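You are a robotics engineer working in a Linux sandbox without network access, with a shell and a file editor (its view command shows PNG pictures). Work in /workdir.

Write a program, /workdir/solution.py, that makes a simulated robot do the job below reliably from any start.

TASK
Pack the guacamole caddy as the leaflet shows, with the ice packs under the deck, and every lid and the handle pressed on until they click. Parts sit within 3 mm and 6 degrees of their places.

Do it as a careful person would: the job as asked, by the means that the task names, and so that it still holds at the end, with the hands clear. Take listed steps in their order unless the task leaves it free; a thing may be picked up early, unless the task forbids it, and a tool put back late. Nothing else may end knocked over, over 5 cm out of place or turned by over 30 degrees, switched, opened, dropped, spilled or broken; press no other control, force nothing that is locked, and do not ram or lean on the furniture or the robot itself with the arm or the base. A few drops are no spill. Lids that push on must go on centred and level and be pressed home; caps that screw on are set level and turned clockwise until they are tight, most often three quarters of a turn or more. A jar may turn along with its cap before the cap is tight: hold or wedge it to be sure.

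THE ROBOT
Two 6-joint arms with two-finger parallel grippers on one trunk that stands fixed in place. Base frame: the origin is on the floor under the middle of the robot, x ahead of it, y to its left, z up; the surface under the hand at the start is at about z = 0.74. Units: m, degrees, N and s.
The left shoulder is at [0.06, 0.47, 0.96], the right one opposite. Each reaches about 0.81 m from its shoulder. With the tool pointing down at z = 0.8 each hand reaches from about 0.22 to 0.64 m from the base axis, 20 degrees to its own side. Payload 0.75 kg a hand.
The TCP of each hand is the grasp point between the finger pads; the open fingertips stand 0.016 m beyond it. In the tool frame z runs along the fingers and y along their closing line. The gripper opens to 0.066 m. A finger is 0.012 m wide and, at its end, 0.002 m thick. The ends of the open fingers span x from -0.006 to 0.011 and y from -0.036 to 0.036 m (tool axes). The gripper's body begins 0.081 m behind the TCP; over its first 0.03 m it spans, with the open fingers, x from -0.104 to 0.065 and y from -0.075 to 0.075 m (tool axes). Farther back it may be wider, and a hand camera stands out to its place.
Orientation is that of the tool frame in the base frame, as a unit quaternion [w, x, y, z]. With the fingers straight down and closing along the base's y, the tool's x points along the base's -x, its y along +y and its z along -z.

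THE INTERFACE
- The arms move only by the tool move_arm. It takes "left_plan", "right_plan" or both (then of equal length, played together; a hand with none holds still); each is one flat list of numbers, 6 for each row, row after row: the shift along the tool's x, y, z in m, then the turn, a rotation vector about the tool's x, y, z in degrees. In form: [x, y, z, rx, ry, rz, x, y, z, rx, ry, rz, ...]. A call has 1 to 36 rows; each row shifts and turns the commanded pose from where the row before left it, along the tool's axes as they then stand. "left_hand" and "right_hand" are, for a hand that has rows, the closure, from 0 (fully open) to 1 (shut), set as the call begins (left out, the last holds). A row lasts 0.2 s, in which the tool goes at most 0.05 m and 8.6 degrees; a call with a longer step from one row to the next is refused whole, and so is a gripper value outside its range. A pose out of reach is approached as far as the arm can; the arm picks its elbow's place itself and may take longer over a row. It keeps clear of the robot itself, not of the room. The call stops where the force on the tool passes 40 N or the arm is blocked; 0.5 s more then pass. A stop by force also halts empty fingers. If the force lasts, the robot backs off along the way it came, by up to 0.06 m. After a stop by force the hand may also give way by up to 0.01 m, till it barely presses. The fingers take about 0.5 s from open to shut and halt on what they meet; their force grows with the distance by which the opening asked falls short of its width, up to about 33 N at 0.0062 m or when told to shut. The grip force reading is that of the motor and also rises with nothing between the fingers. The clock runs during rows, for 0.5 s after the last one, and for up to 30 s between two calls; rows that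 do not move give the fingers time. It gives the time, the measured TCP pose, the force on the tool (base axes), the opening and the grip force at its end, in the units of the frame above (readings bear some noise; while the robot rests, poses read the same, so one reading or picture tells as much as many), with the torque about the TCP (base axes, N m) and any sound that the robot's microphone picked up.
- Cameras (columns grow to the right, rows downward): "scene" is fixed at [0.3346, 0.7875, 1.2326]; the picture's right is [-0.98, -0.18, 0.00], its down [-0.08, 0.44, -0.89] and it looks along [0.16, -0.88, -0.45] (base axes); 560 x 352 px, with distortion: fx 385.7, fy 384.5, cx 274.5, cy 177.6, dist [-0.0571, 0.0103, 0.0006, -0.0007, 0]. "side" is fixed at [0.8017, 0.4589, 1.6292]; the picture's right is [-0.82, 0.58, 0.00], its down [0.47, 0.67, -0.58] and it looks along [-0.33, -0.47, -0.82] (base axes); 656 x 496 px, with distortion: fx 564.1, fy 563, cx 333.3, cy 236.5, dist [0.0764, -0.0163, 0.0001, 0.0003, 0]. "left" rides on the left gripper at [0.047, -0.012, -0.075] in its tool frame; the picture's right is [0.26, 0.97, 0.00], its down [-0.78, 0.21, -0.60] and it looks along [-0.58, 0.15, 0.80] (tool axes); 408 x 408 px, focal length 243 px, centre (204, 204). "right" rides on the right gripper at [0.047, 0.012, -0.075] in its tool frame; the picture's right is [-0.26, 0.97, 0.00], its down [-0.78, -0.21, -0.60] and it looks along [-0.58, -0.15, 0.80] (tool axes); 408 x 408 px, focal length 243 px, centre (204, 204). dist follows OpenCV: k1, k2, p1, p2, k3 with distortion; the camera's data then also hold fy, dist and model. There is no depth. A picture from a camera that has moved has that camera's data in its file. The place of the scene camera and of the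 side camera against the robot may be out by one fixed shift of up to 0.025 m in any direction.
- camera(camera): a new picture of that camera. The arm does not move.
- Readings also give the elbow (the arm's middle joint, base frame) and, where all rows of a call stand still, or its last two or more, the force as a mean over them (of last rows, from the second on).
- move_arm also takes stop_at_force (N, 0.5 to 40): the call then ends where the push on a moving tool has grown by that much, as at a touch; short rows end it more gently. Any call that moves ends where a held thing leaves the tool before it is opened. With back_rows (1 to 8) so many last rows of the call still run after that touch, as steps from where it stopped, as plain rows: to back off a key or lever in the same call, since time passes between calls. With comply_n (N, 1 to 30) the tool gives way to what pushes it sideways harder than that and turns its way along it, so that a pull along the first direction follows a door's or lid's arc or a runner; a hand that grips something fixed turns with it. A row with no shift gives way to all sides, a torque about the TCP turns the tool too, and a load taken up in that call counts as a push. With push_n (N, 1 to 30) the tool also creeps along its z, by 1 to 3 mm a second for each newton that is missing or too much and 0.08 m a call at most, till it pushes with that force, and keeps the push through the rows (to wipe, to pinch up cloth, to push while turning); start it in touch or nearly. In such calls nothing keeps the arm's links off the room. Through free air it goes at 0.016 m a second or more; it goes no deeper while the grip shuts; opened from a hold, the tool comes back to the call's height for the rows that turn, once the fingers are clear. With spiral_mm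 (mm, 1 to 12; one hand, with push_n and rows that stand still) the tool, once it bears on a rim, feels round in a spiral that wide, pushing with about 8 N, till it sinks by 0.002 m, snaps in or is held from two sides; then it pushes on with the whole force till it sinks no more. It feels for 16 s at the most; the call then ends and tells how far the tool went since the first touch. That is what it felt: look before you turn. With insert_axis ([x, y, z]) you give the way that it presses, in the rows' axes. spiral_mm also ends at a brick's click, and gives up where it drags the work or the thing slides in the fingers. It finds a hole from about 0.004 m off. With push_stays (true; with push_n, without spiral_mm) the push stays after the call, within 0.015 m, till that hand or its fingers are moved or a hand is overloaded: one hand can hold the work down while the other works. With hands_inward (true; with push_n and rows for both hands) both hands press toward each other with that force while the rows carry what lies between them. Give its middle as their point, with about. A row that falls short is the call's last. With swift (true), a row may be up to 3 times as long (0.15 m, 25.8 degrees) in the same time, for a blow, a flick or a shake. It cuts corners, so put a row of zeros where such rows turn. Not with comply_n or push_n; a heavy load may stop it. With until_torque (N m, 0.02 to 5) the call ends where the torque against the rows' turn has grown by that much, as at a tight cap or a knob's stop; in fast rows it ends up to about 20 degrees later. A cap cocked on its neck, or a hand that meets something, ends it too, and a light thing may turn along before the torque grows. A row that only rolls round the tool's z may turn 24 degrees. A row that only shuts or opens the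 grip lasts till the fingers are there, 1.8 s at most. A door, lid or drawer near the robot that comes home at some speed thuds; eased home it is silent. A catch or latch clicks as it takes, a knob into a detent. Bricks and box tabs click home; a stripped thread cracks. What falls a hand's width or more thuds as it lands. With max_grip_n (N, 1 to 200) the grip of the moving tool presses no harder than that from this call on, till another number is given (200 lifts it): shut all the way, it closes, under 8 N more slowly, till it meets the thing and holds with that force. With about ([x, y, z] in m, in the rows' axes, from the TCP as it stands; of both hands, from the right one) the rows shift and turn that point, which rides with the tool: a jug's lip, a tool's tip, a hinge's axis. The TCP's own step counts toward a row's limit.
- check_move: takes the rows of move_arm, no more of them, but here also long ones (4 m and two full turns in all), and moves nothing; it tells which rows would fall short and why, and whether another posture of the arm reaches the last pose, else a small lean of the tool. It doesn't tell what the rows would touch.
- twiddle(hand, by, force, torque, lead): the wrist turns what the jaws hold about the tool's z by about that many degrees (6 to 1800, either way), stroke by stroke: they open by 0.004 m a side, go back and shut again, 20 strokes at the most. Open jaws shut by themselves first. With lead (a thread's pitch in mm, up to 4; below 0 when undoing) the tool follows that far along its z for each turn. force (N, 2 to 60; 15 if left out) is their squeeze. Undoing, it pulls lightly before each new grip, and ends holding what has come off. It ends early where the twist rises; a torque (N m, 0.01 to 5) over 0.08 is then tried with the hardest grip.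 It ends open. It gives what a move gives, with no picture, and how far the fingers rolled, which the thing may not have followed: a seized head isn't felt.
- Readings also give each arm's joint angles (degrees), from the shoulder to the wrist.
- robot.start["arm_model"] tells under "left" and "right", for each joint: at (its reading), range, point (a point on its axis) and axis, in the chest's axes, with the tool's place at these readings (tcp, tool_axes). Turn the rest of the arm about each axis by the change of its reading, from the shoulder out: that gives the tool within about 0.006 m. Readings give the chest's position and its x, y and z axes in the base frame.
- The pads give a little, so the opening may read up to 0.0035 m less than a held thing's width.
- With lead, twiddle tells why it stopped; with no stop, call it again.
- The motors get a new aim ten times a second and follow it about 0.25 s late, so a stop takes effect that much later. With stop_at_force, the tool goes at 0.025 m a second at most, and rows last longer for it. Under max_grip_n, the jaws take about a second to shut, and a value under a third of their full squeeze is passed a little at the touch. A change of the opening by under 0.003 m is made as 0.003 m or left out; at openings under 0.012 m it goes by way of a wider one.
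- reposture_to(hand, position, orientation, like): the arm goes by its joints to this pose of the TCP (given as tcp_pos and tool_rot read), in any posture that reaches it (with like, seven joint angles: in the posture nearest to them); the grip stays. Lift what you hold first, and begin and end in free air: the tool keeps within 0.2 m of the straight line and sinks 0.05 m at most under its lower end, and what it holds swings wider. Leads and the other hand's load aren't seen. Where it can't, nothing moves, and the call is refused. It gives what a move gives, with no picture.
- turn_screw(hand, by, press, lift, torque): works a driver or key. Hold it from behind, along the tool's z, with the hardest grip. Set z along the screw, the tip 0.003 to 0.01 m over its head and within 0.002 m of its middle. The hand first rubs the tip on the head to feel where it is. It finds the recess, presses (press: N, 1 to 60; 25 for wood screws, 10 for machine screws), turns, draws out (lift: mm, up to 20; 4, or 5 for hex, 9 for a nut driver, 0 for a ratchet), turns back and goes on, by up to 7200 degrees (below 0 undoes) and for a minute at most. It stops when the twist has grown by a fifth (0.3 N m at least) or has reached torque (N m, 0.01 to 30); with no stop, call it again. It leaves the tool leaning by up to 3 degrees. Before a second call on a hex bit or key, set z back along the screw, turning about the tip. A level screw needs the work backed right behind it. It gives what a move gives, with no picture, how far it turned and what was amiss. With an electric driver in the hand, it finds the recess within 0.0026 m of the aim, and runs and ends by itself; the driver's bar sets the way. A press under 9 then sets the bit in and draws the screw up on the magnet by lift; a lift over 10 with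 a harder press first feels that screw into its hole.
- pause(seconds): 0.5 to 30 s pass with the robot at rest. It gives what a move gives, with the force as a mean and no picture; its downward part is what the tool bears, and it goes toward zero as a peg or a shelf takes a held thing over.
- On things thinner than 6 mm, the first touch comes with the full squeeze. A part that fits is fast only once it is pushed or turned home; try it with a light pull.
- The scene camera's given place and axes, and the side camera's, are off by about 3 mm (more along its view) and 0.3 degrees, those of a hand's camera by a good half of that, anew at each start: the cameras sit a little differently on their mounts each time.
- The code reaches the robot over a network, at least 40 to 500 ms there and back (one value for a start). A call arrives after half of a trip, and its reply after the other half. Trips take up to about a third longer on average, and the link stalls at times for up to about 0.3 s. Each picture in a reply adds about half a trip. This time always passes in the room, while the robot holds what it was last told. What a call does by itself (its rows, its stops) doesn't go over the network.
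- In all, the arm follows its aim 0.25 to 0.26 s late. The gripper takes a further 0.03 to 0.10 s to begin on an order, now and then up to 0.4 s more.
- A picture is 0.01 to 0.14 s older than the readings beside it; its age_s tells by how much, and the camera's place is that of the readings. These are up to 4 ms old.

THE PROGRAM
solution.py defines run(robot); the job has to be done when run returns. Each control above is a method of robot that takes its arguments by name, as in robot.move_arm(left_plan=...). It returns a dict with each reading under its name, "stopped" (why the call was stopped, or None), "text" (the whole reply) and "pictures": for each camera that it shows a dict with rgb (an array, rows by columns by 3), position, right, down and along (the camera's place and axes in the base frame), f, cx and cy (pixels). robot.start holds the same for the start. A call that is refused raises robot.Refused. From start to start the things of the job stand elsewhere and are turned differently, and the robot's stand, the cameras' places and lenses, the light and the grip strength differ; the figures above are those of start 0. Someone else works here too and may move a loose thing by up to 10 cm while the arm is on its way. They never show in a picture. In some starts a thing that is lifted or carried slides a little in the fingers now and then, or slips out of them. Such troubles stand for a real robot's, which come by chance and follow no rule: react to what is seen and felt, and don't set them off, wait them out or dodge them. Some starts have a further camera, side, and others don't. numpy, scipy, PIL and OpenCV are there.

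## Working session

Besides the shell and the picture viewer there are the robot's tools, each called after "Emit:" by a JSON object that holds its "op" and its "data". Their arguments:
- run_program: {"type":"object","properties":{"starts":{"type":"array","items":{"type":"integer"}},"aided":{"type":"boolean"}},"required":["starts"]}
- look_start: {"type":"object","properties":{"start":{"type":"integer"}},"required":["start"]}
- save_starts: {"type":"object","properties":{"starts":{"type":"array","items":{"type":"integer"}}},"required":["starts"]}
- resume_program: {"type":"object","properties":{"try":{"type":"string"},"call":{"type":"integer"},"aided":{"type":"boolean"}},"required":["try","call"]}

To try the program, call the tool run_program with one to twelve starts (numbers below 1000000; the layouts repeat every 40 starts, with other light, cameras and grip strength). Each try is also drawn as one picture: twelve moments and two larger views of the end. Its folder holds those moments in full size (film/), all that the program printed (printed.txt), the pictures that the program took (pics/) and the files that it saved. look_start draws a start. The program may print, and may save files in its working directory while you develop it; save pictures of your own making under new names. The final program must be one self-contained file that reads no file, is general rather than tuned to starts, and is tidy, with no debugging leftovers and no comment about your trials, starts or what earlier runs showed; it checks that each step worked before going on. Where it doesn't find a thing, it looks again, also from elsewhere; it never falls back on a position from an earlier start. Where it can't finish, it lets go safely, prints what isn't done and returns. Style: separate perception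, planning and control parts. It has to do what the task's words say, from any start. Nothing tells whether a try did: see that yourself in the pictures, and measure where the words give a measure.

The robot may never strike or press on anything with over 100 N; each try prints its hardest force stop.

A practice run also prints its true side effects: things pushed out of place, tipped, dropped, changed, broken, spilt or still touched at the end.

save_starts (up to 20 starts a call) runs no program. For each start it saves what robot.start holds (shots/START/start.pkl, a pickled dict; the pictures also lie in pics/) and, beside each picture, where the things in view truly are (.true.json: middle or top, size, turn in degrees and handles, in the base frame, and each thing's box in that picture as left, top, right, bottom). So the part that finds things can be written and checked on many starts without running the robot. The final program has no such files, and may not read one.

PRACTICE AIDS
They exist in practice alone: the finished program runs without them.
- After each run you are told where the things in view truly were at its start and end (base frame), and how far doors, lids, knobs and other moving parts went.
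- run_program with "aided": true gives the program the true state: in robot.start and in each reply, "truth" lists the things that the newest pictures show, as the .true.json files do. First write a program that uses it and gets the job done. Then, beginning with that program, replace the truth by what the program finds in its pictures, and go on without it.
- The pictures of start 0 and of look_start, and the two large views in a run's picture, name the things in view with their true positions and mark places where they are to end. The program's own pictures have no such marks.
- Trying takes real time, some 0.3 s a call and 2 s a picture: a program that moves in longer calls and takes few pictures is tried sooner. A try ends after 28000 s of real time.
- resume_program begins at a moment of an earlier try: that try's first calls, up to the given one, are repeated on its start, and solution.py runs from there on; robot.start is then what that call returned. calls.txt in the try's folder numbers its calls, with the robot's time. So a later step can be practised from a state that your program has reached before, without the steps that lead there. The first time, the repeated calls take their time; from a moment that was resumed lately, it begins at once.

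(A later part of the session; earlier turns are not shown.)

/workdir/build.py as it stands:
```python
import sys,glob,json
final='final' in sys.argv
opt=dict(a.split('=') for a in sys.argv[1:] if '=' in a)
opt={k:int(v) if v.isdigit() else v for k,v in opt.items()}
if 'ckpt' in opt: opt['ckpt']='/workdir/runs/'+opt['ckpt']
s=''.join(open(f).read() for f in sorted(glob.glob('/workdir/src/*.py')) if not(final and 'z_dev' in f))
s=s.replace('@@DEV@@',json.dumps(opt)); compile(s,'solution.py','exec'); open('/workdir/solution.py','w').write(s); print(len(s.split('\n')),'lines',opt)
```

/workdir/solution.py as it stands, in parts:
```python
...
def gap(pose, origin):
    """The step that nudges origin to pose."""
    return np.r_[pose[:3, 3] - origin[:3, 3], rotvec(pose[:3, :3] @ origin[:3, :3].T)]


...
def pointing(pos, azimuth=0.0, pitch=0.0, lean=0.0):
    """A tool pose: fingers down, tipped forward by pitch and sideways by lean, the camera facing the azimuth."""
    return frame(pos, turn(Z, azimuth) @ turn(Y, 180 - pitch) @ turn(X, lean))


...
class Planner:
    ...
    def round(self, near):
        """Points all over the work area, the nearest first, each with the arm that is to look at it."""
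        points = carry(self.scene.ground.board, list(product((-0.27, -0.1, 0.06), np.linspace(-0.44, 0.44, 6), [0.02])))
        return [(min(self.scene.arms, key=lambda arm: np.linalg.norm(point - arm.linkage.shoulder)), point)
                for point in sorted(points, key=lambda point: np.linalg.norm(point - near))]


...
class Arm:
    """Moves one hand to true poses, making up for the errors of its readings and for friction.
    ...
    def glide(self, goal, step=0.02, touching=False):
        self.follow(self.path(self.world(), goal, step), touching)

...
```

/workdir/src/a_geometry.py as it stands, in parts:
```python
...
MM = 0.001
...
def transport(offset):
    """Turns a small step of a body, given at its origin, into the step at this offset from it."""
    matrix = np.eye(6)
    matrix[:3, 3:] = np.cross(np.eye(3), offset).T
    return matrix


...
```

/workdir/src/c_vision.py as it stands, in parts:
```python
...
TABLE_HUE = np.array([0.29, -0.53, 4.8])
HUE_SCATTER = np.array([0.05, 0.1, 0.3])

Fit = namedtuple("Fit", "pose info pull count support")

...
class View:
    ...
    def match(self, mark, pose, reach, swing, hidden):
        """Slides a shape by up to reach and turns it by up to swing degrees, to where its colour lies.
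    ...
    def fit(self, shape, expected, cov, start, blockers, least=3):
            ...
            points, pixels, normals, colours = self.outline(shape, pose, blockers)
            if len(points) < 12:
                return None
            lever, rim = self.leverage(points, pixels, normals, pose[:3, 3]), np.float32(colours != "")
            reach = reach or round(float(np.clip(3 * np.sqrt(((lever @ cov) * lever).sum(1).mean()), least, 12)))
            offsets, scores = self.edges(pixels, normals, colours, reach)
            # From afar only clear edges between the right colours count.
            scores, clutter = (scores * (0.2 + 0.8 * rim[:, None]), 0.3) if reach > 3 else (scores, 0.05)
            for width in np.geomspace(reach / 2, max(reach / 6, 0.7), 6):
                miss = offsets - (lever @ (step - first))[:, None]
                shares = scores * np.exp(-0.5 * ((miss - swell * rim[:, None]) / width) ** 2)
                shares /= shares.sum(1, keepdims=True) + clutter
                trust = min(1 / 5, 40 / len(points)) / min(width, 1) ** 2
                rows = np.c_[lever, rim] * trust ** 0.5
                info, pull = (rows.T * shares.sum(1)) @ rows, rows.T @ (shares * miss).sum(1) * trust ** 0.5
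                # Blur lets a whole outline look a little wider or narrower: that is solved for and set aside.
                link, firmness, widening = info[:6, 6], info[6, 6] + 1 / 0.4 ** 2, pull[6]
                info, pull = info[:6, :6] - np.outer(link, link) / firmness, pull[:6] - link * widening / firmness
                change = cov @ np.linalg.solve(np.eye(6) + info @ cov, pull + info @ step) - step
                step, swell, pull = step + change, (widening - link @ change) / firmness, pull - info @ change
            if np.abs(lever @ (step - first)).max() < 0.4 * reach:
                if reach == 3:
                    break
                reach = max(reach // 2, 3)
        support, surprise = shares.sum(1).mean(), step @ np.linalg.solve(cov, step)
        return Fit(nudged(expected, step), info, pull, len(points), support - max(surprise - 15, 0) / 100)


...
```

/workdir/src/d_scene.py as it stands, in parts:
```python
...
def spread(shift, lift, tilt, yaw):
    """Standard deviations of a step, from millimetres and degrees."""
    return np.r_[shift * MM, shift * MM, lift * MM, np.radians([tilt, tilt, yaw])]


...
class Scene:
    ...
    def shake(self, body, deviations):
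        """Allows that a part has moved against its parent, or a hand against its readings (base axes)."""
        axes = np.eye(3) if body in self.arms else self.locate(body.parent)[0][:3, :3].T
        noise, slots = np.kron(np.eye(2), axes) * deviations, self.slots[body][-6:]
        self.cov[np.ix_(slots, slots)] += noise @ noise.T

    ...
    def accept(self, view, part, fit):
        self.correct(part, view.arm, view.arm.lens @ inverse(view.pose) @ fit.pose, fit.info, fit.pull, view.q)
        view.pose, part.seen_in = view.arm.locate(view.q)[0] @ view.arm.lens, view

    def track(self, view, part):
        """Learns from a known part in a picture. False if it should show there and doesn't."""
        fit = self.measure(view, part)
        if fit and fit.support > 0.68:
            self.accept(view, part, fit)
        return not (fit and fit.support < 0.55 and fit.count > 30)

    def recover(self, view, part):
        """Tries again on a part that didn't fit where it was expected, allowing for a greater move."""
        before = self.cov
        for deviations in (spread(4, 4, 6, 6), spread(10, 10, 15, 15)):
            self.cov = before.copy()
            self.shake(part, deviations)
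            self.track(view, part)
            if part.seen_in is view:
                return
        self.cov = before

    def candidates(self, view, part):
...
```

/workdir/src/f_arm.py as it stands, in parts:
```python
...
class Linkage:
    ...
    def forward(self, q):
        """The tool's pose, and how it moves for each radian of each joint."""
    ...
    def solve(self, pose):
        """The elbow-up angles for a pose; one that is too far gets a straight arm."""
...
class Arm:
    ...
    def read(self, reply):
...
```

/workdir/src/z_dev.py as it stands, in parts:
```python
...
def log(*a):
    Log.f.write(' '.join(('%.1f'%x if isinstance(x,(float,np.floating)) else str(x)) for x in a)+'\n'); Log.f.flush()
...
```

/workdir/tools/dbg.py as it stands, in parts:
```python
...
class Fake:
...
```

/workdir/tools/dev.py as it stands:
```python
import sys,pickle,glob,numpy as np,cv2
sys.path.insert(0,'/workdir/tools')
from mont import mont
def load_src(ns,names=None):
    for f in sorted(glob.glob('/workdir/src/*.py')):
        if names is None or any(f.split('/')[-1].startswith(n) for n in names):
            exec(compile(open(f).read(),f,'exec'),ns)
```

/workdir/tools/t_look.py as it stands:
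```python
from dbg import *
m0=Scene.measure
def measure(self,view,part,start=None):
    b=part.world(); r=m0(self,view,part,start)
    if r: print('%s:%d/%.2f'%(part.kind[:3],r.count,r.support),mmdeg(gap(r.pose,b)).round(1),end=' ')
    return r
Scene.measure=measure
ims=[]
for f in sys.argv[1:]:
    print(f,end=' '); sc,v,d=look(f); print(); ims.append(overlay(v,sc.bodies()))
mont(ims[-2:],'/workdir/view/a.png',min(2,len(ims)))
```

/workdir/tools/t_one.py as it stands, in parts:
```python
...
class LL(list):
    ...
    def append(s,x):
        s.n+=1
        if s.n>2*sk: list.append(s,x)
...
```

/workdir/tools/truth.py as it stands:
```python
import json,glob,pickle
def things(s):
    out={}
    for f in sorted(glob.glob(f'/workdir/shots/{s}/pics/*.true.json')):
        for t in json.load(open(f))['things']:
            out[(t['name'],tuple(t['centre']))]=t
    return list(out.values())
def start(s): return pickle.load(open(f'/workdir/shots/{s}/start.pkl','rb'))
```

```bash
cd /workdir && python - <<'E'
p='src/c_vision.py'; s=open(p).read()
s=s.replace('''            for width in np.geomspace(reach / 2, max(reach / 6, 0.7), 6):
                miss = offsets - (lever @ (step - first))[:, None]
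                shares = scores * np.exp(-0.5 * ((miss - swell * rim[:, None]) / width) ** 2)
                shares /= shares.sum(1, keepdims=True) + clutter
                trust = min(1 / 5, 40 / len(points)) / min(width, 1) ** 2
                rows = np.c_[lever, rim] * trust ** 0.5
                info, pull = (rows.T * shares.sum(1)) @ rows, rows.T @ (shares * miss).sum(1) * trust ** 0.5
''','''            flaw = SHAPE_FLAW * np.linalg.norm(lever[:, :3], axis=1, keepdims=True)
            for width in np.geomspace(reach / 2, max(reach / 6, 0.7), 6):
                miss = offsets - (lever @ (step - first))[:, None]
                shares = scores * np.exp(-0.5 * ((miss - swell * rim[:, None]) / np.hypot(width, flaw)) ** 2)
                shares /= shares.sum(1, keepdims=True) + clutter
                trust = min(1 / 5, 40 / len(points)) ** 0.5 / np.hypot(min(width, 1), flaw)
                rows = np.c_[lever, rim] * trust
                info, pull = (rows.T * shares.sum(1)) @ rows, rows.T @ (shares * miss * trust).sum(1)
''')
s=s.replace("support, surprise = shares.sum(1).mean(), step","support, surprise = np.average(shares.sum(1), weights=0.4 + 0.6 * rim), step")
s=s.replace('''HUE_SCATTER = np.array([0.05, 0.1, 0.3])
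''','''HUE_SCATTER = np.array([0.05, 0.1, 0.3])
SHAPE_FLAW = 0.25 * MM
''')
open(p,'w').write(s)
p='src/d_scene.py'; s=open(p).read()
s=s.replace('''        before = self.cov
        for deviations in (spread(4, 4, 6, 6), spread(10, 10, 15, 15)):
            self.cov = before.copy()
            self.shake(part, deviations)
            self.track(view, part)
            if part.seen_in is view:
                return
        self.cov = before
''','''        before, first = self.cov, self.measure(view, part)
        for deviations in (spread(4, 4, 6, 6), spread(10, 10, 15, 15)) if first else ():
            self.cov = before.copy()
            self.shake(part, deviations)
            fit = self.measure(view, part)
            if fit and fit.support > 0.75 and fit.support * fit.count > first.support * first.count:
                return self.accept(view, part, fit)
        self.cov = before
''')
open(p,'w').write(s)
E
cd tools; python t_look.py 011_start0/look0{66,68}.pkl; python t_survey.py 0 3 5 7 18; cd ..; python build.py until=4 ckpt=011_start0/ckpt063.pkl
```

```text
011_start0/look066.pkl bas:376/0.84 [ 0.6 -2.4  0.1  0.2 -0.4 -0.3] dec:187/0.90 [ 0.7 -0.9 -0.9 -0.1 -0.  -0.1] 
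011_start0/look068.pkl bas:373/0.73 [ 0.2 -0.7  0.5  0.2 -0.2 -0.1] dec:144/0.93 [ 0.1 -0.  -0.1 -0.  -0.  -0. ] 
0: 4s off[6. 1.] 0.2 med [0.25 0.44 0.08] board[ 0. -1.] 0 lens [-0.5 -0.3 -0.3] [ 3.   3.5 -0.8] MISSING []
3: 3s off[-1. -2.] -0.5 med [0.28 0.56 0.05] board[-2.  0.] 0 lens [-0.8  0.8 -1. ] [-2.8 -1.5 -4. ] MISSING [] ice[-0.7  2.1  0.1]t0/0
5: 3s off[ 1. -0.] 0.2 med [0.22 0.54 0.13] board[ 2. -6.] 0 lens [ 1.8 -1.3  2. ] [-1.3  0.3  1. ] MISSING [] ice[-1.6  5.3 -1.7]t15/11
7: 3s off[ 7. -2.] 0.2 med [0.32 0.83 0.07] board[-1. 10.] -0 lens [ 2.   1.5 -1.5] [ 2.   1.5 -2. ] MISSING [] ice[-0.7  2.1 -0. ]t0/0 ice[-0.6  2.5  0.1]t0/0 tub[-0.   1.6 -2.3]t1/0
18: 3s off[6. 3.] 0.4 med [0.42 0.56 0.03] board[1. 1.] 0 lens [-1.  -0.5  2. ] [-0.3 -0.3 -2. ] MISSING [] ice[-1.6  1.2  3.4]t10/0 handle[-5.4 -2.8  0. ]t0/0
1725 lines {'until': 4, 'ckpt': '/workdir/runs/011_start0/ckpt063.pkl'}
```

Emit:
{"op": "resume_program", "data": {"try": "011_start0", "call": 63, "aided": true}}

```text
start 0: the program ran to its end; ended at 402 s after 137 calls; force stops 0; side effects: caddy deck is still touched; picture: runs/012_start0/film.png
truly, at the start (base frame, m): blue ice pack middle [0.489, 0.295, 0.761], turned -26.0 degrees; blue ice pack middle [0.465, 0.118, 0.761], turned -20.0 degrees; white cup deck middle [0.65, 0.195, 0.765], turned -90.0 degrees; guacamole tub middle [0.459, -0.057, 0.777], turned 67.0 degrees; red tomato cup middle [0.63, -0.305, 0.777], turned -90.0 degrees; purple onion cup middle [0.712, -0.305, 0.777], turned -90.0 degrees; green cilantro cup middle [0.648, -0.418, 0.777], turned 2.0 degrees; yellow corn cup middle [0.712, -0.39, 0.777], turned -90.0 degrees; orange chili shaker middle [0.59, -0.455, 0.8], turned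 -90.0 degrees; green tub cover middle [0.472, -0.178, 0.764], turned 0.0 degrees; white cup lid middle [0.546, -0.305, 0.764], turned -90.0 degrees; white cup lid middle [0.546, -0.392, 0.764], turned -90.0 degrees; white cup lid middle [0.416, -0.299, 0.761], turned 38.0 degrees; white cup lid middle [0.414, -0.433, 0.761], turned -99.0 degrees; carrying handle middle [0.59, -0.508, 0.825], turned 0.0 degrees; teal caddy base middle [0.62, -0.1, 0.78], turned -90.0 degrees
truly, at the end (base frame, m): blue ice pack middle [0.48, -0.056, 0.765], turned 107.0 degrees; blue ice pack middle [0.527, -0.203, 0.765], turned -73.0 degrees; white cup deck middle [0.282, 0.106, 0.766], turned -76.0 degrees; guacamole tub middle [0.295, -0.311, 0.765], turned 150.0 degrees; red tomato cup middle [0.63, -0.305, 0.777], turned -90.0 degrees; purple onion cup middle [0.712, -0.305, 0.777], turned -90.0 degrees; green cilantro cup middle [0.648, -0.418, 0.777], turned 2.0 degrees; yellow corn cup middle [0.712, -0.39, 0.777], turned -90.0 degrees; orange chili shaker middle [0.59, -0.455, 0.8], turned -90.0 degrees; green tub cover middle [0.293, -0.514, 0.752], turned -107.0 degrees; white cup lid middle [0.546, -0.305, 0.764], turned -90.0 degrees; white cup lid middle [0.546, -0.392, 0.764], turned -90.0 degrees; white cup lid middle [0.416, -0.299, 0.761], turned 39.0 degrees; white cup lid middle [0.414, -0.433, 0.761], turned -99.0 degrees; carrying handle middle [0.59, -0.508, 0.825], turned 0.0 degrees; teal caddy base middle [0.503, -0.129, 0.78], turned -73.0 degrees
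#200 TROUBLE the deck stuck 23 mm above its place
(part, plan[0], Seat(part.kind, None, plan[1], 0, False))
    ~~~~~~~~~~~~~~^^^^^^^^^^^^^^^^^^^^^^^^^^^^^^^^^^^^^^^^^^^^^^^^^^^^^^^^^
  File "solution.py", line 1637, in g
    try: r=f(self,*a,**k)
           ~^^^^^^^^^^^^^
  File "solution.py", line 1460, in put
    raise Trouble(f"the {part.kind} stuck {left / MM:.0f} mm above its place")
<run_path>.Trouble: the deck stuck 23 mm above its place

calls 200 pics 29 t 402.2 real 353 cpu 16
```

```bash
cd /workdir/runs/012_start0 && cat > ../../tools/lg.sh <<'E'
#!/bin/bash
# usage: lg.sh run from to  (compact log)
awk -v a=$2 -v b=$3 '{ if (match($0,/#[0-9]+/)) n=substr($0,RSTART+1,RLENGTH-1)+0; if (n>=a && n<=b) print }' /workdir/runs/$1/log.txt | grep -v '^  File\|^    [a-z~ ]' | sed -E 's/ +/ /g; s/\[ /[/g; s/ \]/]/g; s/-?0\.([] ])/0\1/g' | cut -c1-${4:-200}
E
chmod +x ../../tools/lg.sh; ../../tools/lg.sh 012_start0 63 118; echo ...; ../../tools/lg.sh 012_start0 178 200
```

```text
#63 t0 draw base right(-78.5, -80)/h90/p0/c8.1 [505.9 -127.9 752.]/az20/p0
 #64 jaws 0.026 moved [0.5 -0.2 0.2] err [0.5 -0.2 0.2 0 -0.1 0] F [0.2 -0.3 -0.9] w 25.7
 #64 t122 travel right [547.8 -175.4 875.6]/az90/p0
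 #65 follow moved [246.5 333.9 48.4] err [2.1 -2.9 -0.5 -1.1 -0.1 -0.6] F [-6. -4. -0.1] w 25.7
 #66 look right bas:384/0.85 dec:187/0.91
 #67 follow moved [0.8 0.1 -41.] err [2.4 -1. 1.3 -0.2 -0.3 -0.2] F [1.8 0.9 2.] w 25.7
 #68 look right bas:374/0.74 dec:146/0.90
 #69 follow moved [-0.3 2.5 -22.6] err [1.5 0.9 1.8 0.1 -0.2 -0.3] F [0.2 0.4 0.5] w 25.7
 #70 trim moved [0.3 -0.1 1.3] err [1.8 0.8 3.1 0 -0.2 -0.3] F [1.4 0.8 -0.6] w 25.7
 #71 trim moved [-0.4 -0.1 -1.5] err [1.4 0.7 1.6 0 -0.3 0] F [2. 1.5 -0.6] w 25.7
 #72 trim moved [-1.4 -0.9 -0.2] err [0 -0.2 1.4 -0.2 0.1 0] F [2. 1.4 0] w 25.7
 #73 jaws 0 moved [0.1 -0.1 0.1] err [0.1 -0.1 0.1 0 0 0.1] F [-0.1 0.6 1.3] w 2.7
 #74 follow moved [-87.7 -51.1 -0.2] err [1.1 -0.7 -0.6 0.2 -0.4 -1.2] F [2.7 1.7 6.] w 2.7
 #74 t144 release right base 
 #75 jaws 0.01 moved [-0.2 0.1 0.1] err [-0.2 0.1 0.1 0 0.1 -0.2] F [-1.1 -1.5 -0.5] w 9.4
 #76 follow moved [-2.3 -1.6 58.8] err [-2.3 -1.6 -1.2 0 -0.1 -0.2] F [0.9 -0.1 -2.5] w 9.4
 #77 look right tub:38/0.76 lid:26/0.94 lid:51/0.87
== call 77 t 149.1 packed 0 cpu 1.7
#77 t149 take ice left(0, 0)/h90/p0/c2.5
 #77 t149 travel right [280 -470 1020]/az-0/p0
 #78 follow moved [-177.9 -238.3 145.4] err [-1.4 1.8 -4.9 0.7 -0.1 0.4] F [2. 0.9 -0.8] w 9.4
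 #79 jaws 0.066 moved [-2.1 0.9 0.9] err [-2.1 0.9 0.9 -0.2 0 0] F [0 -0.3 -0.5] w 65.9
 #79 t159 travel left [468.5 118.8 835.8]/az-110/p0
 #80 follow moved [207.3 -218.4 -215.4] err [-2.5 -3.6 -2.3 0.4 0 -0.3] F [-2.7 1.7 -1.1] w 65.9
 #81 look left bas:241/0.79 ice:115/0.95 tub:44/0.78 lid:14/0.83
 #82 follow moved [3.2 2.8 -37.] err [-0.1 -0.5 1. 0 -0.1 0.2] F [-0.8 0.3 0.3] w 65.9
 #83 look left bas:214/0.77 ice:146/0.95
 #84 follow moved [-1.5 -0.8 -18.5] err [-0.3 -0.1 0.5 0.1 0.2 0.2] F [-1.3 1.7 0.6] w 65.9
 #85 jaws 0 moved [0.8 -0.8 -0.1] err [0.8 -0.8 -0.1 -0.2 -0.3 0] F [-0.9 -0.2 1.7] w 54.2
 #86 follow moved [0.2 -0.1 43.6] err [0.2 -0.1 -1.4 0 0.1 0.2] F [3.6 -1.3 -2.] w 54.2
 #87 look left bas:218/0.78 ice:133/0.95 tub:35/0.77 inhand[-1.3 0.7 -0.7 -0.4 0 -0.2]
#87 t174 put ice left(0, 0)/h90/p0/c2.5 seat[270 20 740]
 #87 t174 travel left [270.8 17.9 793.3]/az-75/p0
 #88 follow moved [-199.4 -100.1 -25.6] err [0.6 0 0.8 0.2 -0.4 0.1] F [0.1 0.5 -1.5] w 54.2
 #89 look left ice:134/0.95 tub:61/0.79 lid:36/0.86 inhand[0 -0.2 0.1 0.7 0.2 0.1]
 #89 t178 sink left ice 
 #90 trim moved [-0.2 -0.9 -7.5] err [0.9 0.8 -1.5 0.8 0 -0.1] F [-0.3 0.5 -0.2] w 54.2
 #91 trim moved [0.2 -0.7 -7.1] err [1.2 -0.1 -1.1 0.2 -0.3 -0.4] F [0.8 -2.2 -1.5] w 54.2
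 #92 trim moved [-0.3 0.4 -7.] err [0.9 0.4 -1. 0.4 -0.2 0.2] F [-0.2 -0.4 -0.3] w 54.2
 #93 trim moved [-0.3 0.3 -5.6] err [0.5 0.7 0.4 0.5 -0.1 0.1] F [-0.3 2.3 -0.1] w 54.2
 #94 trim moved [0.3 -0.2 0.3] err [0.8 0.5 3.2 0.5 -0.1 0.1] F [-0.1 1.9 -0.9] w 54.2
 #95 trim moved [0.5 -1.3 -0.7] err [1.3 -1. 5.5 0.1 -0.2 -0.3] F [-0.9 2.6 3.7] w 54.2
 #96 trim moved [0.7 -1.2 0.1] err [2.1 -2.4 8.6 -0.3 -0.2 -0.3] F [-2. 4.2 5.4] w 54.2
 -> sink 0.002082
 #96 t191 release left ice 
 #97 jaws 0.058 moved [1.1 -1.3 -1.2] err [1.1 -1.3 -1.2 -0.4 -0.4 0.4] F [0.6 -1.3 0.4] w 58.1
 #98 follow moved [1.4 -0.1 57.2] err [1.4 -0.1 1.7 0 -0.3 0.1] F [-1.1 2.2 -0.2] w 58.1
 #99 look left bas:90/0.78 ice:113/0.95 tub:96/0.85 cov:23/0.87 lid:33/0.91 lid:15/0.84 lid:45/0.90
== call 99 t 195.3 packed 0 cpu 5.2
#99 t195 take ice right(0, 0)/h90/p5/c5.8
 #99 t195 travel left [280 380 1020]/az-0/p0
 #100 follow moved [4.7 364.3 196.9] err [0 -0.7 -1.9 -1.1 0.4 0.1] F [-0.4 0.2 -1.2] w 58.1
 #101 jaws 0.066 moved [-1.2 -0.5 1.4] err [-1.2 -0.5 1.4 0.1 -0.2 -0.5] F [-0.9 -1.2 -0.6] w 65.9
 #101 t202 travel right [272.6 20.7 825.7]/az105/p5
 #102 follow moved [-2.8 487.3 -194.7] err [2. -2.6 -3. -1.4 -0.6 -0.1] F [-2.8 -4. 1.2] w 65.9
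 #103 look right ice:124/0.95
 #104 follow moved [2.1 0.3 -39.1] err [2.1 -0.6 0 -0.4 -0.5 -0.1] F [-1.8 -0.9 0.5] w 65.9
 #105 look right ice:155/0.95
 #106 follow moved [2. 2.6 -16.3] err [3.6 0.6 2.4 0.1 -0.7 0.1] F [0.6 2. 0.9] w 65.9
 #107 trim moved [-3.5 -2.5 -4.2] err [0.1 -1.9 -1.8 -0.6 0.2 0.3] F [-1.4 -1.4 0.1] w 65.9
 #108 trim moved [0.8 1.3 0.8] err [0.9 -0.6 -1. -0.2 0.1 0] F [0.8 3.1 -1.1] w 65.9
 #109 trim moved [-0.5 1. 1.1] err [0.4 0.4 0.1 0 0.1 0.1] F [-0.1 0.5 -0.6] w 65.9
 #110 jaws 0 moved [0.3 0.1 0.1] err [0.3 0.1 0.1 0 -0.1 0] F [0.5 1.7 -0.3] w 54.2
 #111 follow moved [0.3 -1.7 40.7] err [0.3 -1.7 -4.3 -0.2 -0.1 0.1] F [0.4 0.6 -3.2] w 54.2
 #112 look right ice:143/0.95 inhand[-0.1 -0.5 0.3 0.2 -0.6 -0.1]
#112 t222 put ice right(0, 0)/h90/p5/c5.8 seat[533.2 -203.8 756.3]
 #112 t222 travel right [535.2 -203.5 815.9]/az17/p4
 #113 follow moved [260.5 -218.3 9.2] err [-1. 2.3 0.3 0.8 0.4 -0.2] F [-0.1 -0.8 -1.] w 54.2
 #114 look right bas:145/0.85 ice:143/0.93 lid:19/0.75 inhand[0.1 -0.1 -0.2 -0.2 -0.1 -0.1]
 #115 follow moved [1.5 -0.9 -24.] err [0.4 1.8 1.8 0.5 0 0.1] F [0.4 0.3 -0.1] w 54.2
 #115 t232 align right ice base 0.009
 #116 trim moved [-1. -1.6 -0.3] err [-0.7 0.2 1.5 0 0.2 0.2] F [-2.4 -1.4 -0.8] w 54.2
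 #117 trim moved [0.4 0.1 -1.8] err [-0.3 0.3 -0.4 0 0.1 0.2] F [0.6 -0.2 -0.7] w 54.2
 #118 trim moved [0.3 -0.2 0.1] err [0 0.1 -0.3 -0.1 0.1 0.1] F [-1.5 -0.5 -1.5] w 54.2
...
 #178 follow moved [-0.5 0.2 57.9] err [-0.5 0.2 2.4 0.2 -0.1 0] F [-2.3 -1.7 -1.5] w 58.1
 #179 look right bas:177/0.77 dec:40/0.86 ice:29/0.84 ice:101/0.92
SEATED ice [1.4 0.1 -0.4] tilt 1.1 yaw -0.2
== call 179 t 356.6 packed 2 cpu 13.0
#179 t357 take deck left(-36, 32)/h0/p15/c6.4
 #179 t357 travel right [280 -470 1020]/az-0/p0
 #180 follow moved [-207.4 -411.8 176.8] err [-1.8 2.7 -4.4 1.2 -0.4 0.1] F [1.7 0 0] w 58.1
 #181 jaws 0.066 moved [0.1 -0.4 3.5] err [0.1 -0.4 3.5 -0.1 -0.5 0] F [-1.2 -0.2 -0.4] w 65.9
 #181 t365 travel left [617.2 229.7 835.7]/az0/p15
 #182 follow moved [336. -153.3 -189.1] err [-2.4 -3.6 -3.2 0.2 0.4 -0.6] F [-4.5 2.4 -1.] w 65.9
 #183 look left dec:476/0.93
 #184 follow moved [0.7 2. -42.4] err [-0.9 -2. -3.6 -0.2 0.1 0] F [4.3 -2.9 0.2] w 65.9
 #185 look left dec:456/0.93
 #186 follow moved [0.3 1.2 -10.7] err [0 -0.8 -0.4 -0.1 0 -0.1] F [3.2 -2.1 0.1] w 65.9
 #187 trim moved [-0.6 1.3 -0.3] err [-0.6 0.5 -0.8 0.2 0.2 0] F [0.7 -1.1 -0.5] w 65.9
 #188 trim moved [0.2 -0.1 0.3] err [-0.5 0.4 -0.5 0.2 0.2 0] F [-0.2 0 -0.8] w 65.9
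 #189 jaws 0 moved [0.3 -0.1 0.4] err [0.3 -0.1 0.4 0 -0.1 0] F [-1.1 1.6 0.2] w 49.9
 #190 follow moved [-1.2 0.3 40.5] err [-1.2 0.3 -4.5 -0.1 0.3 -0.1] F [2.2 -0.7 -2.6] w 49.9
 #191 look left dec:379/0.91 inhand[0.5 -0.1 -0.7 0.2 0 0.7]
#191 t383 put deck left(-36, 32)/h0/p15/c6.4 seat[280 110 740]
 #191 t383 travel left [236.5 131.5 788.3]/az16/p15
 #192 follow moved [-376.8 -101.5 -26.9] err [2.6 -2.6 4. -0.2 -0.8 -0.4] F [-0.8 0.1 -1.1] w 49.9
 #193 look left dec:380/0.89 inhand[0.1 0 0.1 0 0 0]
 #193 t390 sink left deck 
 #194 trim moved [-0.4 2.2 -3.] err [2.5 -0.6 2.6 0.3 -0.6 -0.2] F [0.7 0.4 -2.5] w 49.9
 #195 trim moved [0.2 -1. -3.4] err [2.6 -1.7 2.6 0.1 -0.4 -0.2] F [0.4 -0.4 -2.1] w 49.9
 #196 trim moved [-0.3 1. -3.6] err [2.3 -0.5 2.1 0.2 -0.2 0.1] F [-0.2 -0.5 -0.8] w 49.9
 #197 trim moved [0.2 -1.1 -1.3] err [2.5 -1.7 4.8 0 -0.2 0] F [-1.3 1.1 -0.6] w 49.9
 #198 trim moved [0.7 -0.7 -0.4] err [3.1 -2.5 5.7 -0.2 -0.2 -0.2] F [-0.1 1.2 0.9] w 49.9
 !call 199 move_arm None ["left hand out of reach, approached as far as the arm can: row 3 (row 3: the arm would meet the robot's body; short by 0.004 m and 0.0 degrees)"]
 #199 trim moved [0.9 -0.6 0.1] err [4.1 -3.3 9.5 -0.4 -0.6 -0.3] F [0 0.7 2.5] w 49.9
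 !call 200 move_arm None ["left hand out of reach, approached as far as the arm can: row 4 (row 4: the arm would meet the robot's body; short by 0.004 m and 0.0 degrees)"]
 #200 trim moved [0.7 -0.5 0.1] err [4.7 -4.1 12.3 -0.3 -0.8 -0.8] F [-2.1 1.1 2.8] w 49.9
 -> sink 0.02297
TROUBLE the deck stuck 23 mm above its place
Traceback (most recent call last):
<run_path>.Trouble: the deck stuck 23 mm above its place
```

View /workdir/runs/012_start0/film.png

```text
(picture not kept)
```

```bash
cd /workdir; tools/lg.sh 012_start0 118 132; tools/lg.sh 012_start0 160 178 | grep -v follow; ls runs/012_start0/film
```

```text
 #118 trim moved [0.3 -0.2 0.1] err [0 0.1 -0.3 -0.1 0.1 0.1] F [-1.5 -0.5 -1.5] w 54.2
 #119 look right bas:100/0.87 ice:143/0.90 inhand[0 0 -0.1 0 0.1 0.1]
 #119 t237 sink right ice 
 #120 trim moved [0.8 0.4 -6.] err [0.3 0.5 0 0 0.1 0] F [-2. -1.9 -0.5] w 54.2
 #121 trim moved [0 0 0] err [0.4 0.4 2.9 -0.2 0 0] F [2. 1.3 -1.3] w 54.2
 #122 trim moved [0.7 0.4 -2.] err [1.1 0.8 3.9 -0.1 -0.1 0] F [-4.9 -3.6 -1.3] w 54.2
 -> sink 0.0004235
 #122 t242 release right ice base
 #123 jaws 0.058 moved [-0.5 1. 0.3] err [-0.5 1. 0.3 0 0 0.1] F [-0.5 -1.1 0.5] w 58.1
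 #124 follow moved [0.6 1.1 56.9] err [0.6 1.1 1.4 0.4 -0.2 0] F [2.9 0.4 -0.6] w 58.1
 #125 look right bas:186/0.85 ice:120/0.87 lid:43/0.73
SEATED ice [0.8 -2.2 -0.9] tilt 1.2 yaw 0.5
== call 125 t 246.7 packed 1 cpu 6.5
#125 t247 take ice left(0, 0)/h90/p0/c2.0
 #125 t247 travel right [280 -470 1020]/az-0/p0
 #126 follow moved [-257.7 -267.3 178.8] err [-1.6 2.3 -3.2 0.9 -0.4 0.2] F [1.9 0.9 2.1] w 58.1
 #127 jaws 0.066 moved [-0.4 0.6 3.] err [-0.4 0.6 3. 0 -0.3 0] F [0.9 -0.1 1.1] w 65.9
 #127 t256 travel left [493.7 300.1 835.9]/az64/p0
 #128 follow moved [210.9 -83.3 -183.9] err [-2.9 -3.4 1.6 -0.4 0.5 -0.1] F [-4.4 1.4 -0.2] w 65.9
 #129 look left ice:126/0.95
 #130 follow moved [2.2 -0.4 -45.5] err [-0.3 -3.6 -1.2 -0.3 -0.1 -0.7] F [1.3 -1.7 0.1] w 65.9
 #131 look left ice:155/0.95
 #132 follow moved [-1.2 2.3 -16.7] err [-0.8 -2. 0.5 -0.2 0 0.1] F [0.1 0.5 0.8] w 65.9
 #160 trim moved [-1.5 -0.4 0.1] err [0.1 -0.3 -0.3 0.1 0.2 0.1] F [-1. -0.8 -0.3] w 65.9
 #161 jaws 0 moved [0 0 0.2] err [0 0 0.2 0 0 0] F [1. -0.1 -1.] w 54.2
 #163 look right ice:138/0.92 inhand[-0.2 0.3 0.3 0.1 -0.5 0]
#163 t327 put ice right(0, 0)/h90/p15/c7.6 seat[486.6 -55.6 756.]
 #163 t327 travel right [485.8 -56.2 816.]/az18/p15
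 #165 look right bas:161/0.88 ice:140/0.91 inhand[-0.4 0 -0.1 0.1 0.2 -0.1]
 #166 t337 align right ice base 0.009
 #167 trim moved [-1.6 -2.7 -3.2] err [-2.1 -1. -1.2 -0.4 0.6 0.1] F [-3.4 -3.7 -0.7] w 54.2
 #168 trim moved [2.5 1.6 1.3] err [0.7 0.7 0.1 0 -0.1 0.1] F [-1.9 -1.9 -2.7] w 54.2
 #169 trim moved [-0.3 -0.4 0.5] err [0.3 0.3 0.6 -0.2 0 0] F [-0.8 -2. -1.7] w 54.2
 #170 trim moved [-0.3 -0.3 0.2] err [0 0 0.8 -0.3 0.1 0] F [-2.2 -2.5 -1.7] w 54.2
 #171 look right bas:82/0.92 ice:139/0.87 inhand[0.3 0 -0.1 -0.1 0 0.2]
 #171 t343 sink right ice 
 #172 trim moved [0.6 -0.2 -4.4] err [0.3 -0.4 1.6 -0.4 0 0] F [-2.4 -3.3 1.1] w 54.2
 #173 trim moved [0.6 1.4 -1.9] err [1. 1.1 4.1 0.1 -0.2 0] F [-0.2 -0.5 -0.5] w 54.2
 #174 trim moved [0.2 -0.6 -2.3] err [1.1 0.5 1.8 0.1 0 -0.1] F [-3.8 -2.9 -1.3] w 54.2
 #175 trim moved [-0.2 -0.1 0.1] err [0.9 0.4 1.9 0.1 0.1 -0.1] F [3.3 2.9 -1.6] w 54.2
 #176 trim moved [0.1 0.4 -1.] err [1. 0.8 3.9 0.2 0.3 0.1] F [-2.2 -2.4 2.] w 54.2
 -> sink 0.0003703
 #176 t352 release right ice base
 #177 jaws 0.058 moved [0.2 -0.2 0] err [0.2 -0.2 0 0 0 0.2] F [2.6 2.1 -0.3] w 58.1
00_0s.png
01_19s.png
02_47s.png
03_68s.png
04_88s.png
05_117s.png
06_145s.png
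07_189s.png
08_229s.png
09_270s.png
10_340s.png
11_402s.png
```

```bash
cd /workdir && sed -i 's/grep -v .^  File\\|^    \[a-z~ \]./grep -v "^  File\\|^    [a-z~]\\|^     *[~^]"/' tools/lg.sh && cat tools/lg.sh | tail -1 && cat > exp/probe.py <<'E'

def run(robot):
    np.set_printoptions(linewidth=200,suppress=True,precision=3)
    a=Arm(robot,'left'); a.glide(pointing((.32,.1,.95)),.04)
    def ok(p):
        st=gap(p,a.aim); back=a.aim[:3,:3].T
        r=robot.check_move(left_plan=np.r_[back@st[:3],np.degrees(back@st[3:])].tolist()); return r['text']
    for y,z,az,pitch in [(.1,.77,0,0),(.1,.80,0,0),(.1,.84,0,0),(.1,.88,0,0),(.1,.92,0,0),(.1,.77,-90,0),(.1,.77,-170,0),(.1,.77,0,15),(.1,.77,0,35),(.3,.77,0,0),(.45,.77,0,0),(.1,.84,-90,0),(.1,.89,-90,0)]:
        lo,hi=.1,.34
        for k in range(6):
            m=(lo+hi)/2; t=ok(pointing((m,y,z),az,pitch))
            if 'short' in t: lo=m; why=t
            else: hi=m
        print(y,z,az,pitch,round(hi,3),'body' in why)
    print(why[:300]); print(t[:200])
E
cat src/[a-f]_*.py exp/probe.py > solution.py
cat > tools/t_moves.py <<'E'
from dbg import *
import truth as T
def moves(run):
    out=[]
    with open(f'/workdir/runs/{run}/moves.pkl','rb') as f:
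        while True:
            try: out.append(pickle.load(f))
            except EOFError: return out
if __name__=='__main__':
  np.set_printoptions(linewidth=220,suppress=True,precision=2)
  for m in moves(sys.argv[1]):
    if int(sys.argv[2])<=m['n']<=int(sys.argv[3]): print(m['n'],m['side'][0],m['q'].round(0),'dq',m['q']-m['q0'],'lead-q',m['aims'][-2]-m['q'],'rest-q',m['aims'][-1]-m['q'])
E
cd tools; python t_moves.py 012_start0 100 122 | sed -E 's/ +/ /g'
```

```text
awk -v a=$2 -v b=$3 '{ if (match($0,/#[0-9]+/)) n=substr($0,RSTART+1,RLENGTH-1)+0; if (n>=a && n<=b) print }' /workdir/runs/$1/log.txt | grep -v "^  File\|^    [a-z~]\|^     *[~^]" | sed -E 's/ +/ /g; s/\[ /[/g; s/ \]/]/g; s/-?0\.([] ])/0\1/g' | cut -c1-${4:-200}
100 l [-22. -22. 120. -1. 83. -18.] dq [ 43.42 -60.55 41.2 -1.95 20.73 -30.81] lead-q [-0.61 -0.37 -0.59 0.91 0.28 -0.54] rest-q [-0.67 -0.09 -0.39 0.91 0.28 -0.54]
102 r [ 66. 43. 70. 2. 66. -40.] dq [ 65.59 69.89 -54.48 1.88 -17.69 -40.3 ] lead-q [ 0.17 -0.09 0.67 1.17 -0.67 -0.53] rest-q [ 0.12 -0.73 0.82 1.17 -0.67 -0.53]
104 r [ 66. 46. 72. 2. 60. -41.] dq [-0.26 3.38 1.75 0.33 -5.85 -0.78] lead-q [-0.07 -0.02 1.22 1.15 -0.76 -0.76] rest-q [-0.02 -0.67 1.08 1.15 -0.76 -0.76]
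106 r [ 66. 48. 72. 2. 58. -41.] dq [ 0.03 2. -0.42 -0.3 -2.05 -0.11] lead-q [ 0.28 0.18 0.74 1.43 -0.64 -0.59] rest-q [ 0.23 -0.48 0.89 1.43 -0.64 -0.59]
107 r [ 66. 48. 72. 2. 58. -41.] dq [ 0. 0.42 0.07 0.7 0.55 -0.5 ] lead-q [ 0.09 -0.06 0.78 1.24 -0.5 -0.37] rest-q [ 0.09 -0.72 0.78 1.24 -0.5 -0.37]
108 r [ 66. 48. 72. 2. 58. -41.] dq [-0.02 -0.07 -0.01 -0. -0.32 0.3 ] lead-q [ 0.11 -2.7 0.86 1.32 -0.66 -0.34] rest-q [ 0.11 -2.04 0.86 1.32 -0.66 -0.34]
109 r [ 66. 48. 72. 3. 58. -41.] dq [ 0.03 -0.11 0. 0.21 -0.09 -0.2 ] lead-q [ 0.07 -2.61 0.84 1.22 -0.41 -0.5 ] rest-q [ 0.07 -1.95 0.84 1.22 -0.41 -0.5 ]
111 r [ 66. 44. 72. 2. 63. -41.] dq [-0.02 -4.26 -0.39 -0.4 4.79 0.3 ] lead-q [ 0.11 -2.74 0.07 1.1 0.21 -0.19] rest-q [ 0.11 -2.1 0.22 1.1 0.21 -0.19]
113 r [30. 45. 68. -1. 65. 13.] dq [-35.93 0.99 -3.8 -2.84 1.8 53.49] lead-q [ 0.01 -0.01 1.08 0.01 -0.57 -0.06] rest-q [ 0.06 -0.66 0.93 0.01 -0.57 -0.06]
115 r [30. 47. 69. -2. 61. 13.] dq [ 0.04 2.23 0.72 -0.63 -3.14 0.14] lead-q [ 0.28 0.12 1.15 -0.01 -0.5 0.18] rest-q [ 0.22 -0.54 1. -0.01 -0.5 0.18]
116 r [30. 47. 69. -2. 62. 13.] dq [ 0.02 0.01 0.03 -0.33 0.42 0. ] lead-q [ 0.12 0.22 0.75 0.16 -0.42 0.26] rest-q [ 0.12 -0.44 0.75 0.16 -0.42 0.26]
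117 r [30. 47. 69. -2. 62. 13.] dq [ 0.02 0.22 -0.04 -0.09 -0.24 0.1 ] lead-q [ 0.12 0.04 0.82 0.18 -0.63 0.27] rest-q [ 0.12 -0.63 0.82 0.18 -0.63 0.27]
118 r [30. 47. 69. -2. 62. 13.] dq [ 0. 0.02 -0.05 -0.1 0.03 0.1 ] lead-q [ 0.13 -1.26 0.83 0.21 -0.47 0.26] rest-q [ 0.13 -1.26 0.83 0.21 -0.47 0.26]
120 r [30. 48. 69. -2. 61. 13.] dq [-0.04 0.68 -0.05 0.09 -0.75 -0.03] lead-q [ 0.17 0.05 0.83 0.06 -0.53 0.25] rest-q [ 0.17 -0.62 0.83 0.06 -0.53 0.25]
121 r [30. 48. 69. -2. 61. 13.] dq [ 0.05 0. 0. -0.18 0. 0.1 ] lead-q [ 0.08 -1.25 0.78 0.35 -0.1 -0.1 ] rest-q [ 0.08 -1.25 0.78 0.35 -0.1 -0.1 ]
122 r [30. 48. 69. -2. 60. 13.] dq [-0. 0.22 -0. -0. -0.41 0. ] lead-q [ 0.14 0.49 0.78 0.36 -0.64 0.21] rest-q [ 0.14 -0.17 0.78 0.36 -0.64 0.21]
```

Emit:
{"op": "run_program", "data": {"starts": [0], "aided": true}}

```text
start 0: the program ran to its end; ended at 22 s after 79 calls; force stops 0; side effects: none; picture: runs/013_start0/film.png
truly, at the start (base frame, m): blue ice pack middle [0.489, 0.295, 0.761], turned -26.0 degrees; blue ice pack middle [0.465, 0.118, 0.761], turned -20.0 degrees; white cup deck middle [0.65, 0.195, 0.765], turned -90.0 degrees; guacamole tub middle [0.459, -0.057, 0.777], turned 67.0 degrees; red tomato cup middle [0.63, -0.305, 0.777], turned -90.0 degrees; purple onion cup middle [0.712, -0.305, 0.777], turned -90.0 degrees; green cilantro cup middle [0.648, -0.418, 0.777], turned 2.0 degrees; yellow corn cup middle [0.712, -0.39, 0.777], turned -90.0 degrees; orange chili shaker middle [0.59, -0.455, 0.8], turned -90.0 degrees; green tub cover middle [0.472, -0.178, 0.764], turned 0.0 degrees; white cup lid middle [0.546, -0.305, 0.764], turned -90.0 degrees; white cup lid middle [0.546, -0.392, 0.764], turned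 -90.0 degrees; white cup lid middle [0.416, -0.299, 0.761], turned 38.0 degrees; white cup lid middle [0.414, -0.433, 0.761], turned -99.0 degrees; carrying handle middle [0.59, -0.508, 0.825], turned 0.0 degrees; teal caddy base middle [0.62, -0.1, 0.78], turned -90.0 degrees
truly, at the end (base frame, m): blue ice pack middle [0.489, 0.295, 0.761], turned -26.0 degrees; blue ice pack middle [0.465, 0.118, 0.761], turned -20.0 degrees; white cup deck middle [0.65, 0.195, 0.765], turned -90.0 degrees; guacamole tub middle [0.459, -0.057, 0.777], turned 67.0 degrees; red tomato cup middle [0.63, -0.305, 0.777], turned -90.0 degrees; purple onion cup middle [0.712, -0.305, 0.777], turned -90.0 degrees; green cilantro cup middle [0.648, -0.418, 0.777], turned 2.0 degrees; yellow corn cup middle [0.712, -0.39, 0.777], turned -90.0 degrees; orange chili shaker middle [0.59, -0.455, 0.8], turned -90.0 degrees; green tub cover middle [0.472, -0.178, 0.764], turned 0.0 degrees; white cup lid middle [0.546, -0.305, 0.764], turned -90.0 degrees; white cup lid middle [0.546, -0.392, 0.764], turned -90.0 degrees; white cup lid middle [0.416, -0.299, 0.761], turned 38.0 degrees; white cup lid middle [0.414, -0.433, 0.761], turned -99.0 degrees; carrying handle middle [0.59, -0.508, 0.825], turned 0.0 degrees; teal caddy base middle [0.62, -0.1, 0.78], turned -90.0 degrees
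0.1 0.77 0 0 0.201 True
0.1 0.8 0 0 0.194 True
0.1 0.84 0 0 0.183 True
0.1 0.88 0 0 0.104 True
0.1 0.92 0 0 0.104 True
0.1 0.77 -90 0 0.235 True
0.1 0.77 -170 0 0.216 True
0.1 0.77 0 15 0.25 True
0.1 0.77 0 35 0.276 True
0.3 0.77 0 0 0.205 True
0.45 0.77 0 0 0.231 True
0.1 0.84 -90 0 0.213 True
0.1 0.89 -90 0 0.104 True
left hand would fall short: row 1 (row 1: the arm would meet the robot's body; short by 0.003 m and 2.0 degrees; no clear posture reaches the last pose from here; it does with the tool turned by [0.0, 15.0, 0.0] degrees about the base axes)
every row is in reach
```

```bash
cd /workdir/tools && cat > t_fric.py <<'E'
from t_moves import *
np.set_printoptions(linewidth=220,suppress=True,precision=2)
def data(runs,side):
    rows=[]
    for run in runs:
        st=T.start(int(run.split('start')[1])%40); a=Arm(Fake(st),side)
        for m in moves(run):
            if m['side']!=side[0:]+'' or m['stopped'] or len(m['aims'])<4: continue
            A=m['aims']; d=np.diff(A[:-1],axis=0); way=np.zeros(6)
            for x in d: way=np.where(np.abs(x)>.03,np.sign(x),way)
            mv=np.abs(m['q']-m['q0'])>.3
            rows.append((run,m,way,mv,a))
    return rows
def fit(runs,side):
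    rows=data(runs,side); Xs=[];ys=[];js=[]
    for run,m,way,mv,a in rows:
        if m['held'] in('base','deck') : continue
        pose,J=a.linkage.forward(m['q']); Ji=np.linalg.inv(J)
        Te=np.degrees(Ji@transport(pose[:3,3]-a.aim[:3,3]))*np.r_[[MM]*3,np.radians([1,1,1])]
        G=np.array([-(transport(pose[:3,:3]@o)@J)[2] for o in(0*Z,.1*X,.1*Y,.1*Z)]); G[1:]-=G[0]; G=np.degrees(G/Arm.STIFFNESS).T
        for j in range(6):
            if mv[j] and way[j]:
                e=np.eye(6)[j]; Xs.append(np.r_[Te[j],G[j],e*way[j],e,(j==1)*way[j]*m['q'][1]/50,(j==1)*m['q'][1]/50]); ys.append(m['aims'][-2][j]-m['q'][j]); js.append(j)
    Xs,ys,js=map(np.array,(Xs,ys,js)); print(side,len(ys),'init rot',np.degrees(gap(a.aim,pointing(a.aim[:3,3]))[3:]))
    for name,use in (('none',np.r_[10:24]),('T',np.r_[0:6,10:24]),('G',np.r_[6:24]),('TG',np.r_[0:24])):
        A=Xs[:,use]; w=np.ones(len(ys))
        for _ in range(5):
            c=np.linalg.solve((A.T*w)@A+.003*np.eye(len(use)),(A.T*w)@ys); r=ys-A@c; w=1/(1+(r/.3)**2)
        print(name,'rms',np.array([1.48*np.median(np.abs(r[js==j])) for j in range(6)]),'c',c)
if __name__=='__main__':
    for s in('right','left'): fit(sys.argv[1:],s)
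E
python t_fric.py 012_start0 | sed -E 's/ +/ /g'
```

```text
right 135 init rot [-0.31 0.68 0.12]
none rms [0.08 0.11 0.32 0.54 0.21 0.36] c [ 0.06 0.64 0.4 0.34 0.15 0.08 0.12 -0.54 0.88 0.69 -0.53 -0.2 0.65 -0.77]
T rms [0.06 0.12 0.2 0.1 0.16 0.15] c [-1.62 -0.82 -7.99 -0.87 1.2 0.17 0.13 0.57 0.33 0.09 0.16 0.1 -0.09 -1.29 -0.31 0.32 -0.14 0.05 0.79 -0.54]
G rms [0.08 0.12 0.33 0.33 0.18 0.3 ] c [-1.5 3.23 2.48 -1.09 0.06 0.7 0.4 0.1 0.15 0.09 0.12 -0.29 1.02 1.08 -0.37 0.01 0.6 -0.75]
TG rms [0.06 0.11 0.18 0.09 0.15 0.13] c [-1.6 -0.8 -6.7 -0.78 1.12 0.14 -0.67 0.58 0.81 -0.8 0.12 0.6 0.33 0.08 0.16 0.09 -0.07 -1.08 -0.17 0.42 -0.2 0.08 0.75 -0.52]
left 110 init rot [ 0.68 0.59 -0.12]
none rms [0.08 0.16 0.15 0.75 0.2 0.42] c [-0.02 0.89 0.44 0.3 0.11 0. -0.13 0.17 0.07 0.63 -0.32 -0.05 0.39 -0.84]
T rms [0.05 0.17 0.13 0.1 0.16 0.14] c [ 0.49 -0.68 -7.43 0.96 0.78 -0.1 0.1 1.13 0.34 0.03 0.07 -0.05 0.01 -0.55 0.21 0.21 -0.77 -0.12 0.14 -0.94]
G rms [0.08 0.19 0.18 0.25 0.16 0.25] c [-1.07 5.17 1.15 -0.22 -0.02 0.86 0.44 -0.01 0.11 -0.03 -0.13 0.33 0.16 0.27 -0.13 0.03 0.45 -0.78]
TG rms [0.06 0.19 0.12 0.14 0.14 0.11] c [ 0.49 -0.7 -5.71 0.85 0.6 -0.09 -1.01 1.78 0.58 -0.41 0.1 1.09 0.35 -0.04 0.08 -0.05 0.01 -0.3 0.34 0.13 -0.72 -0.06 0.19 -0.87]
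```

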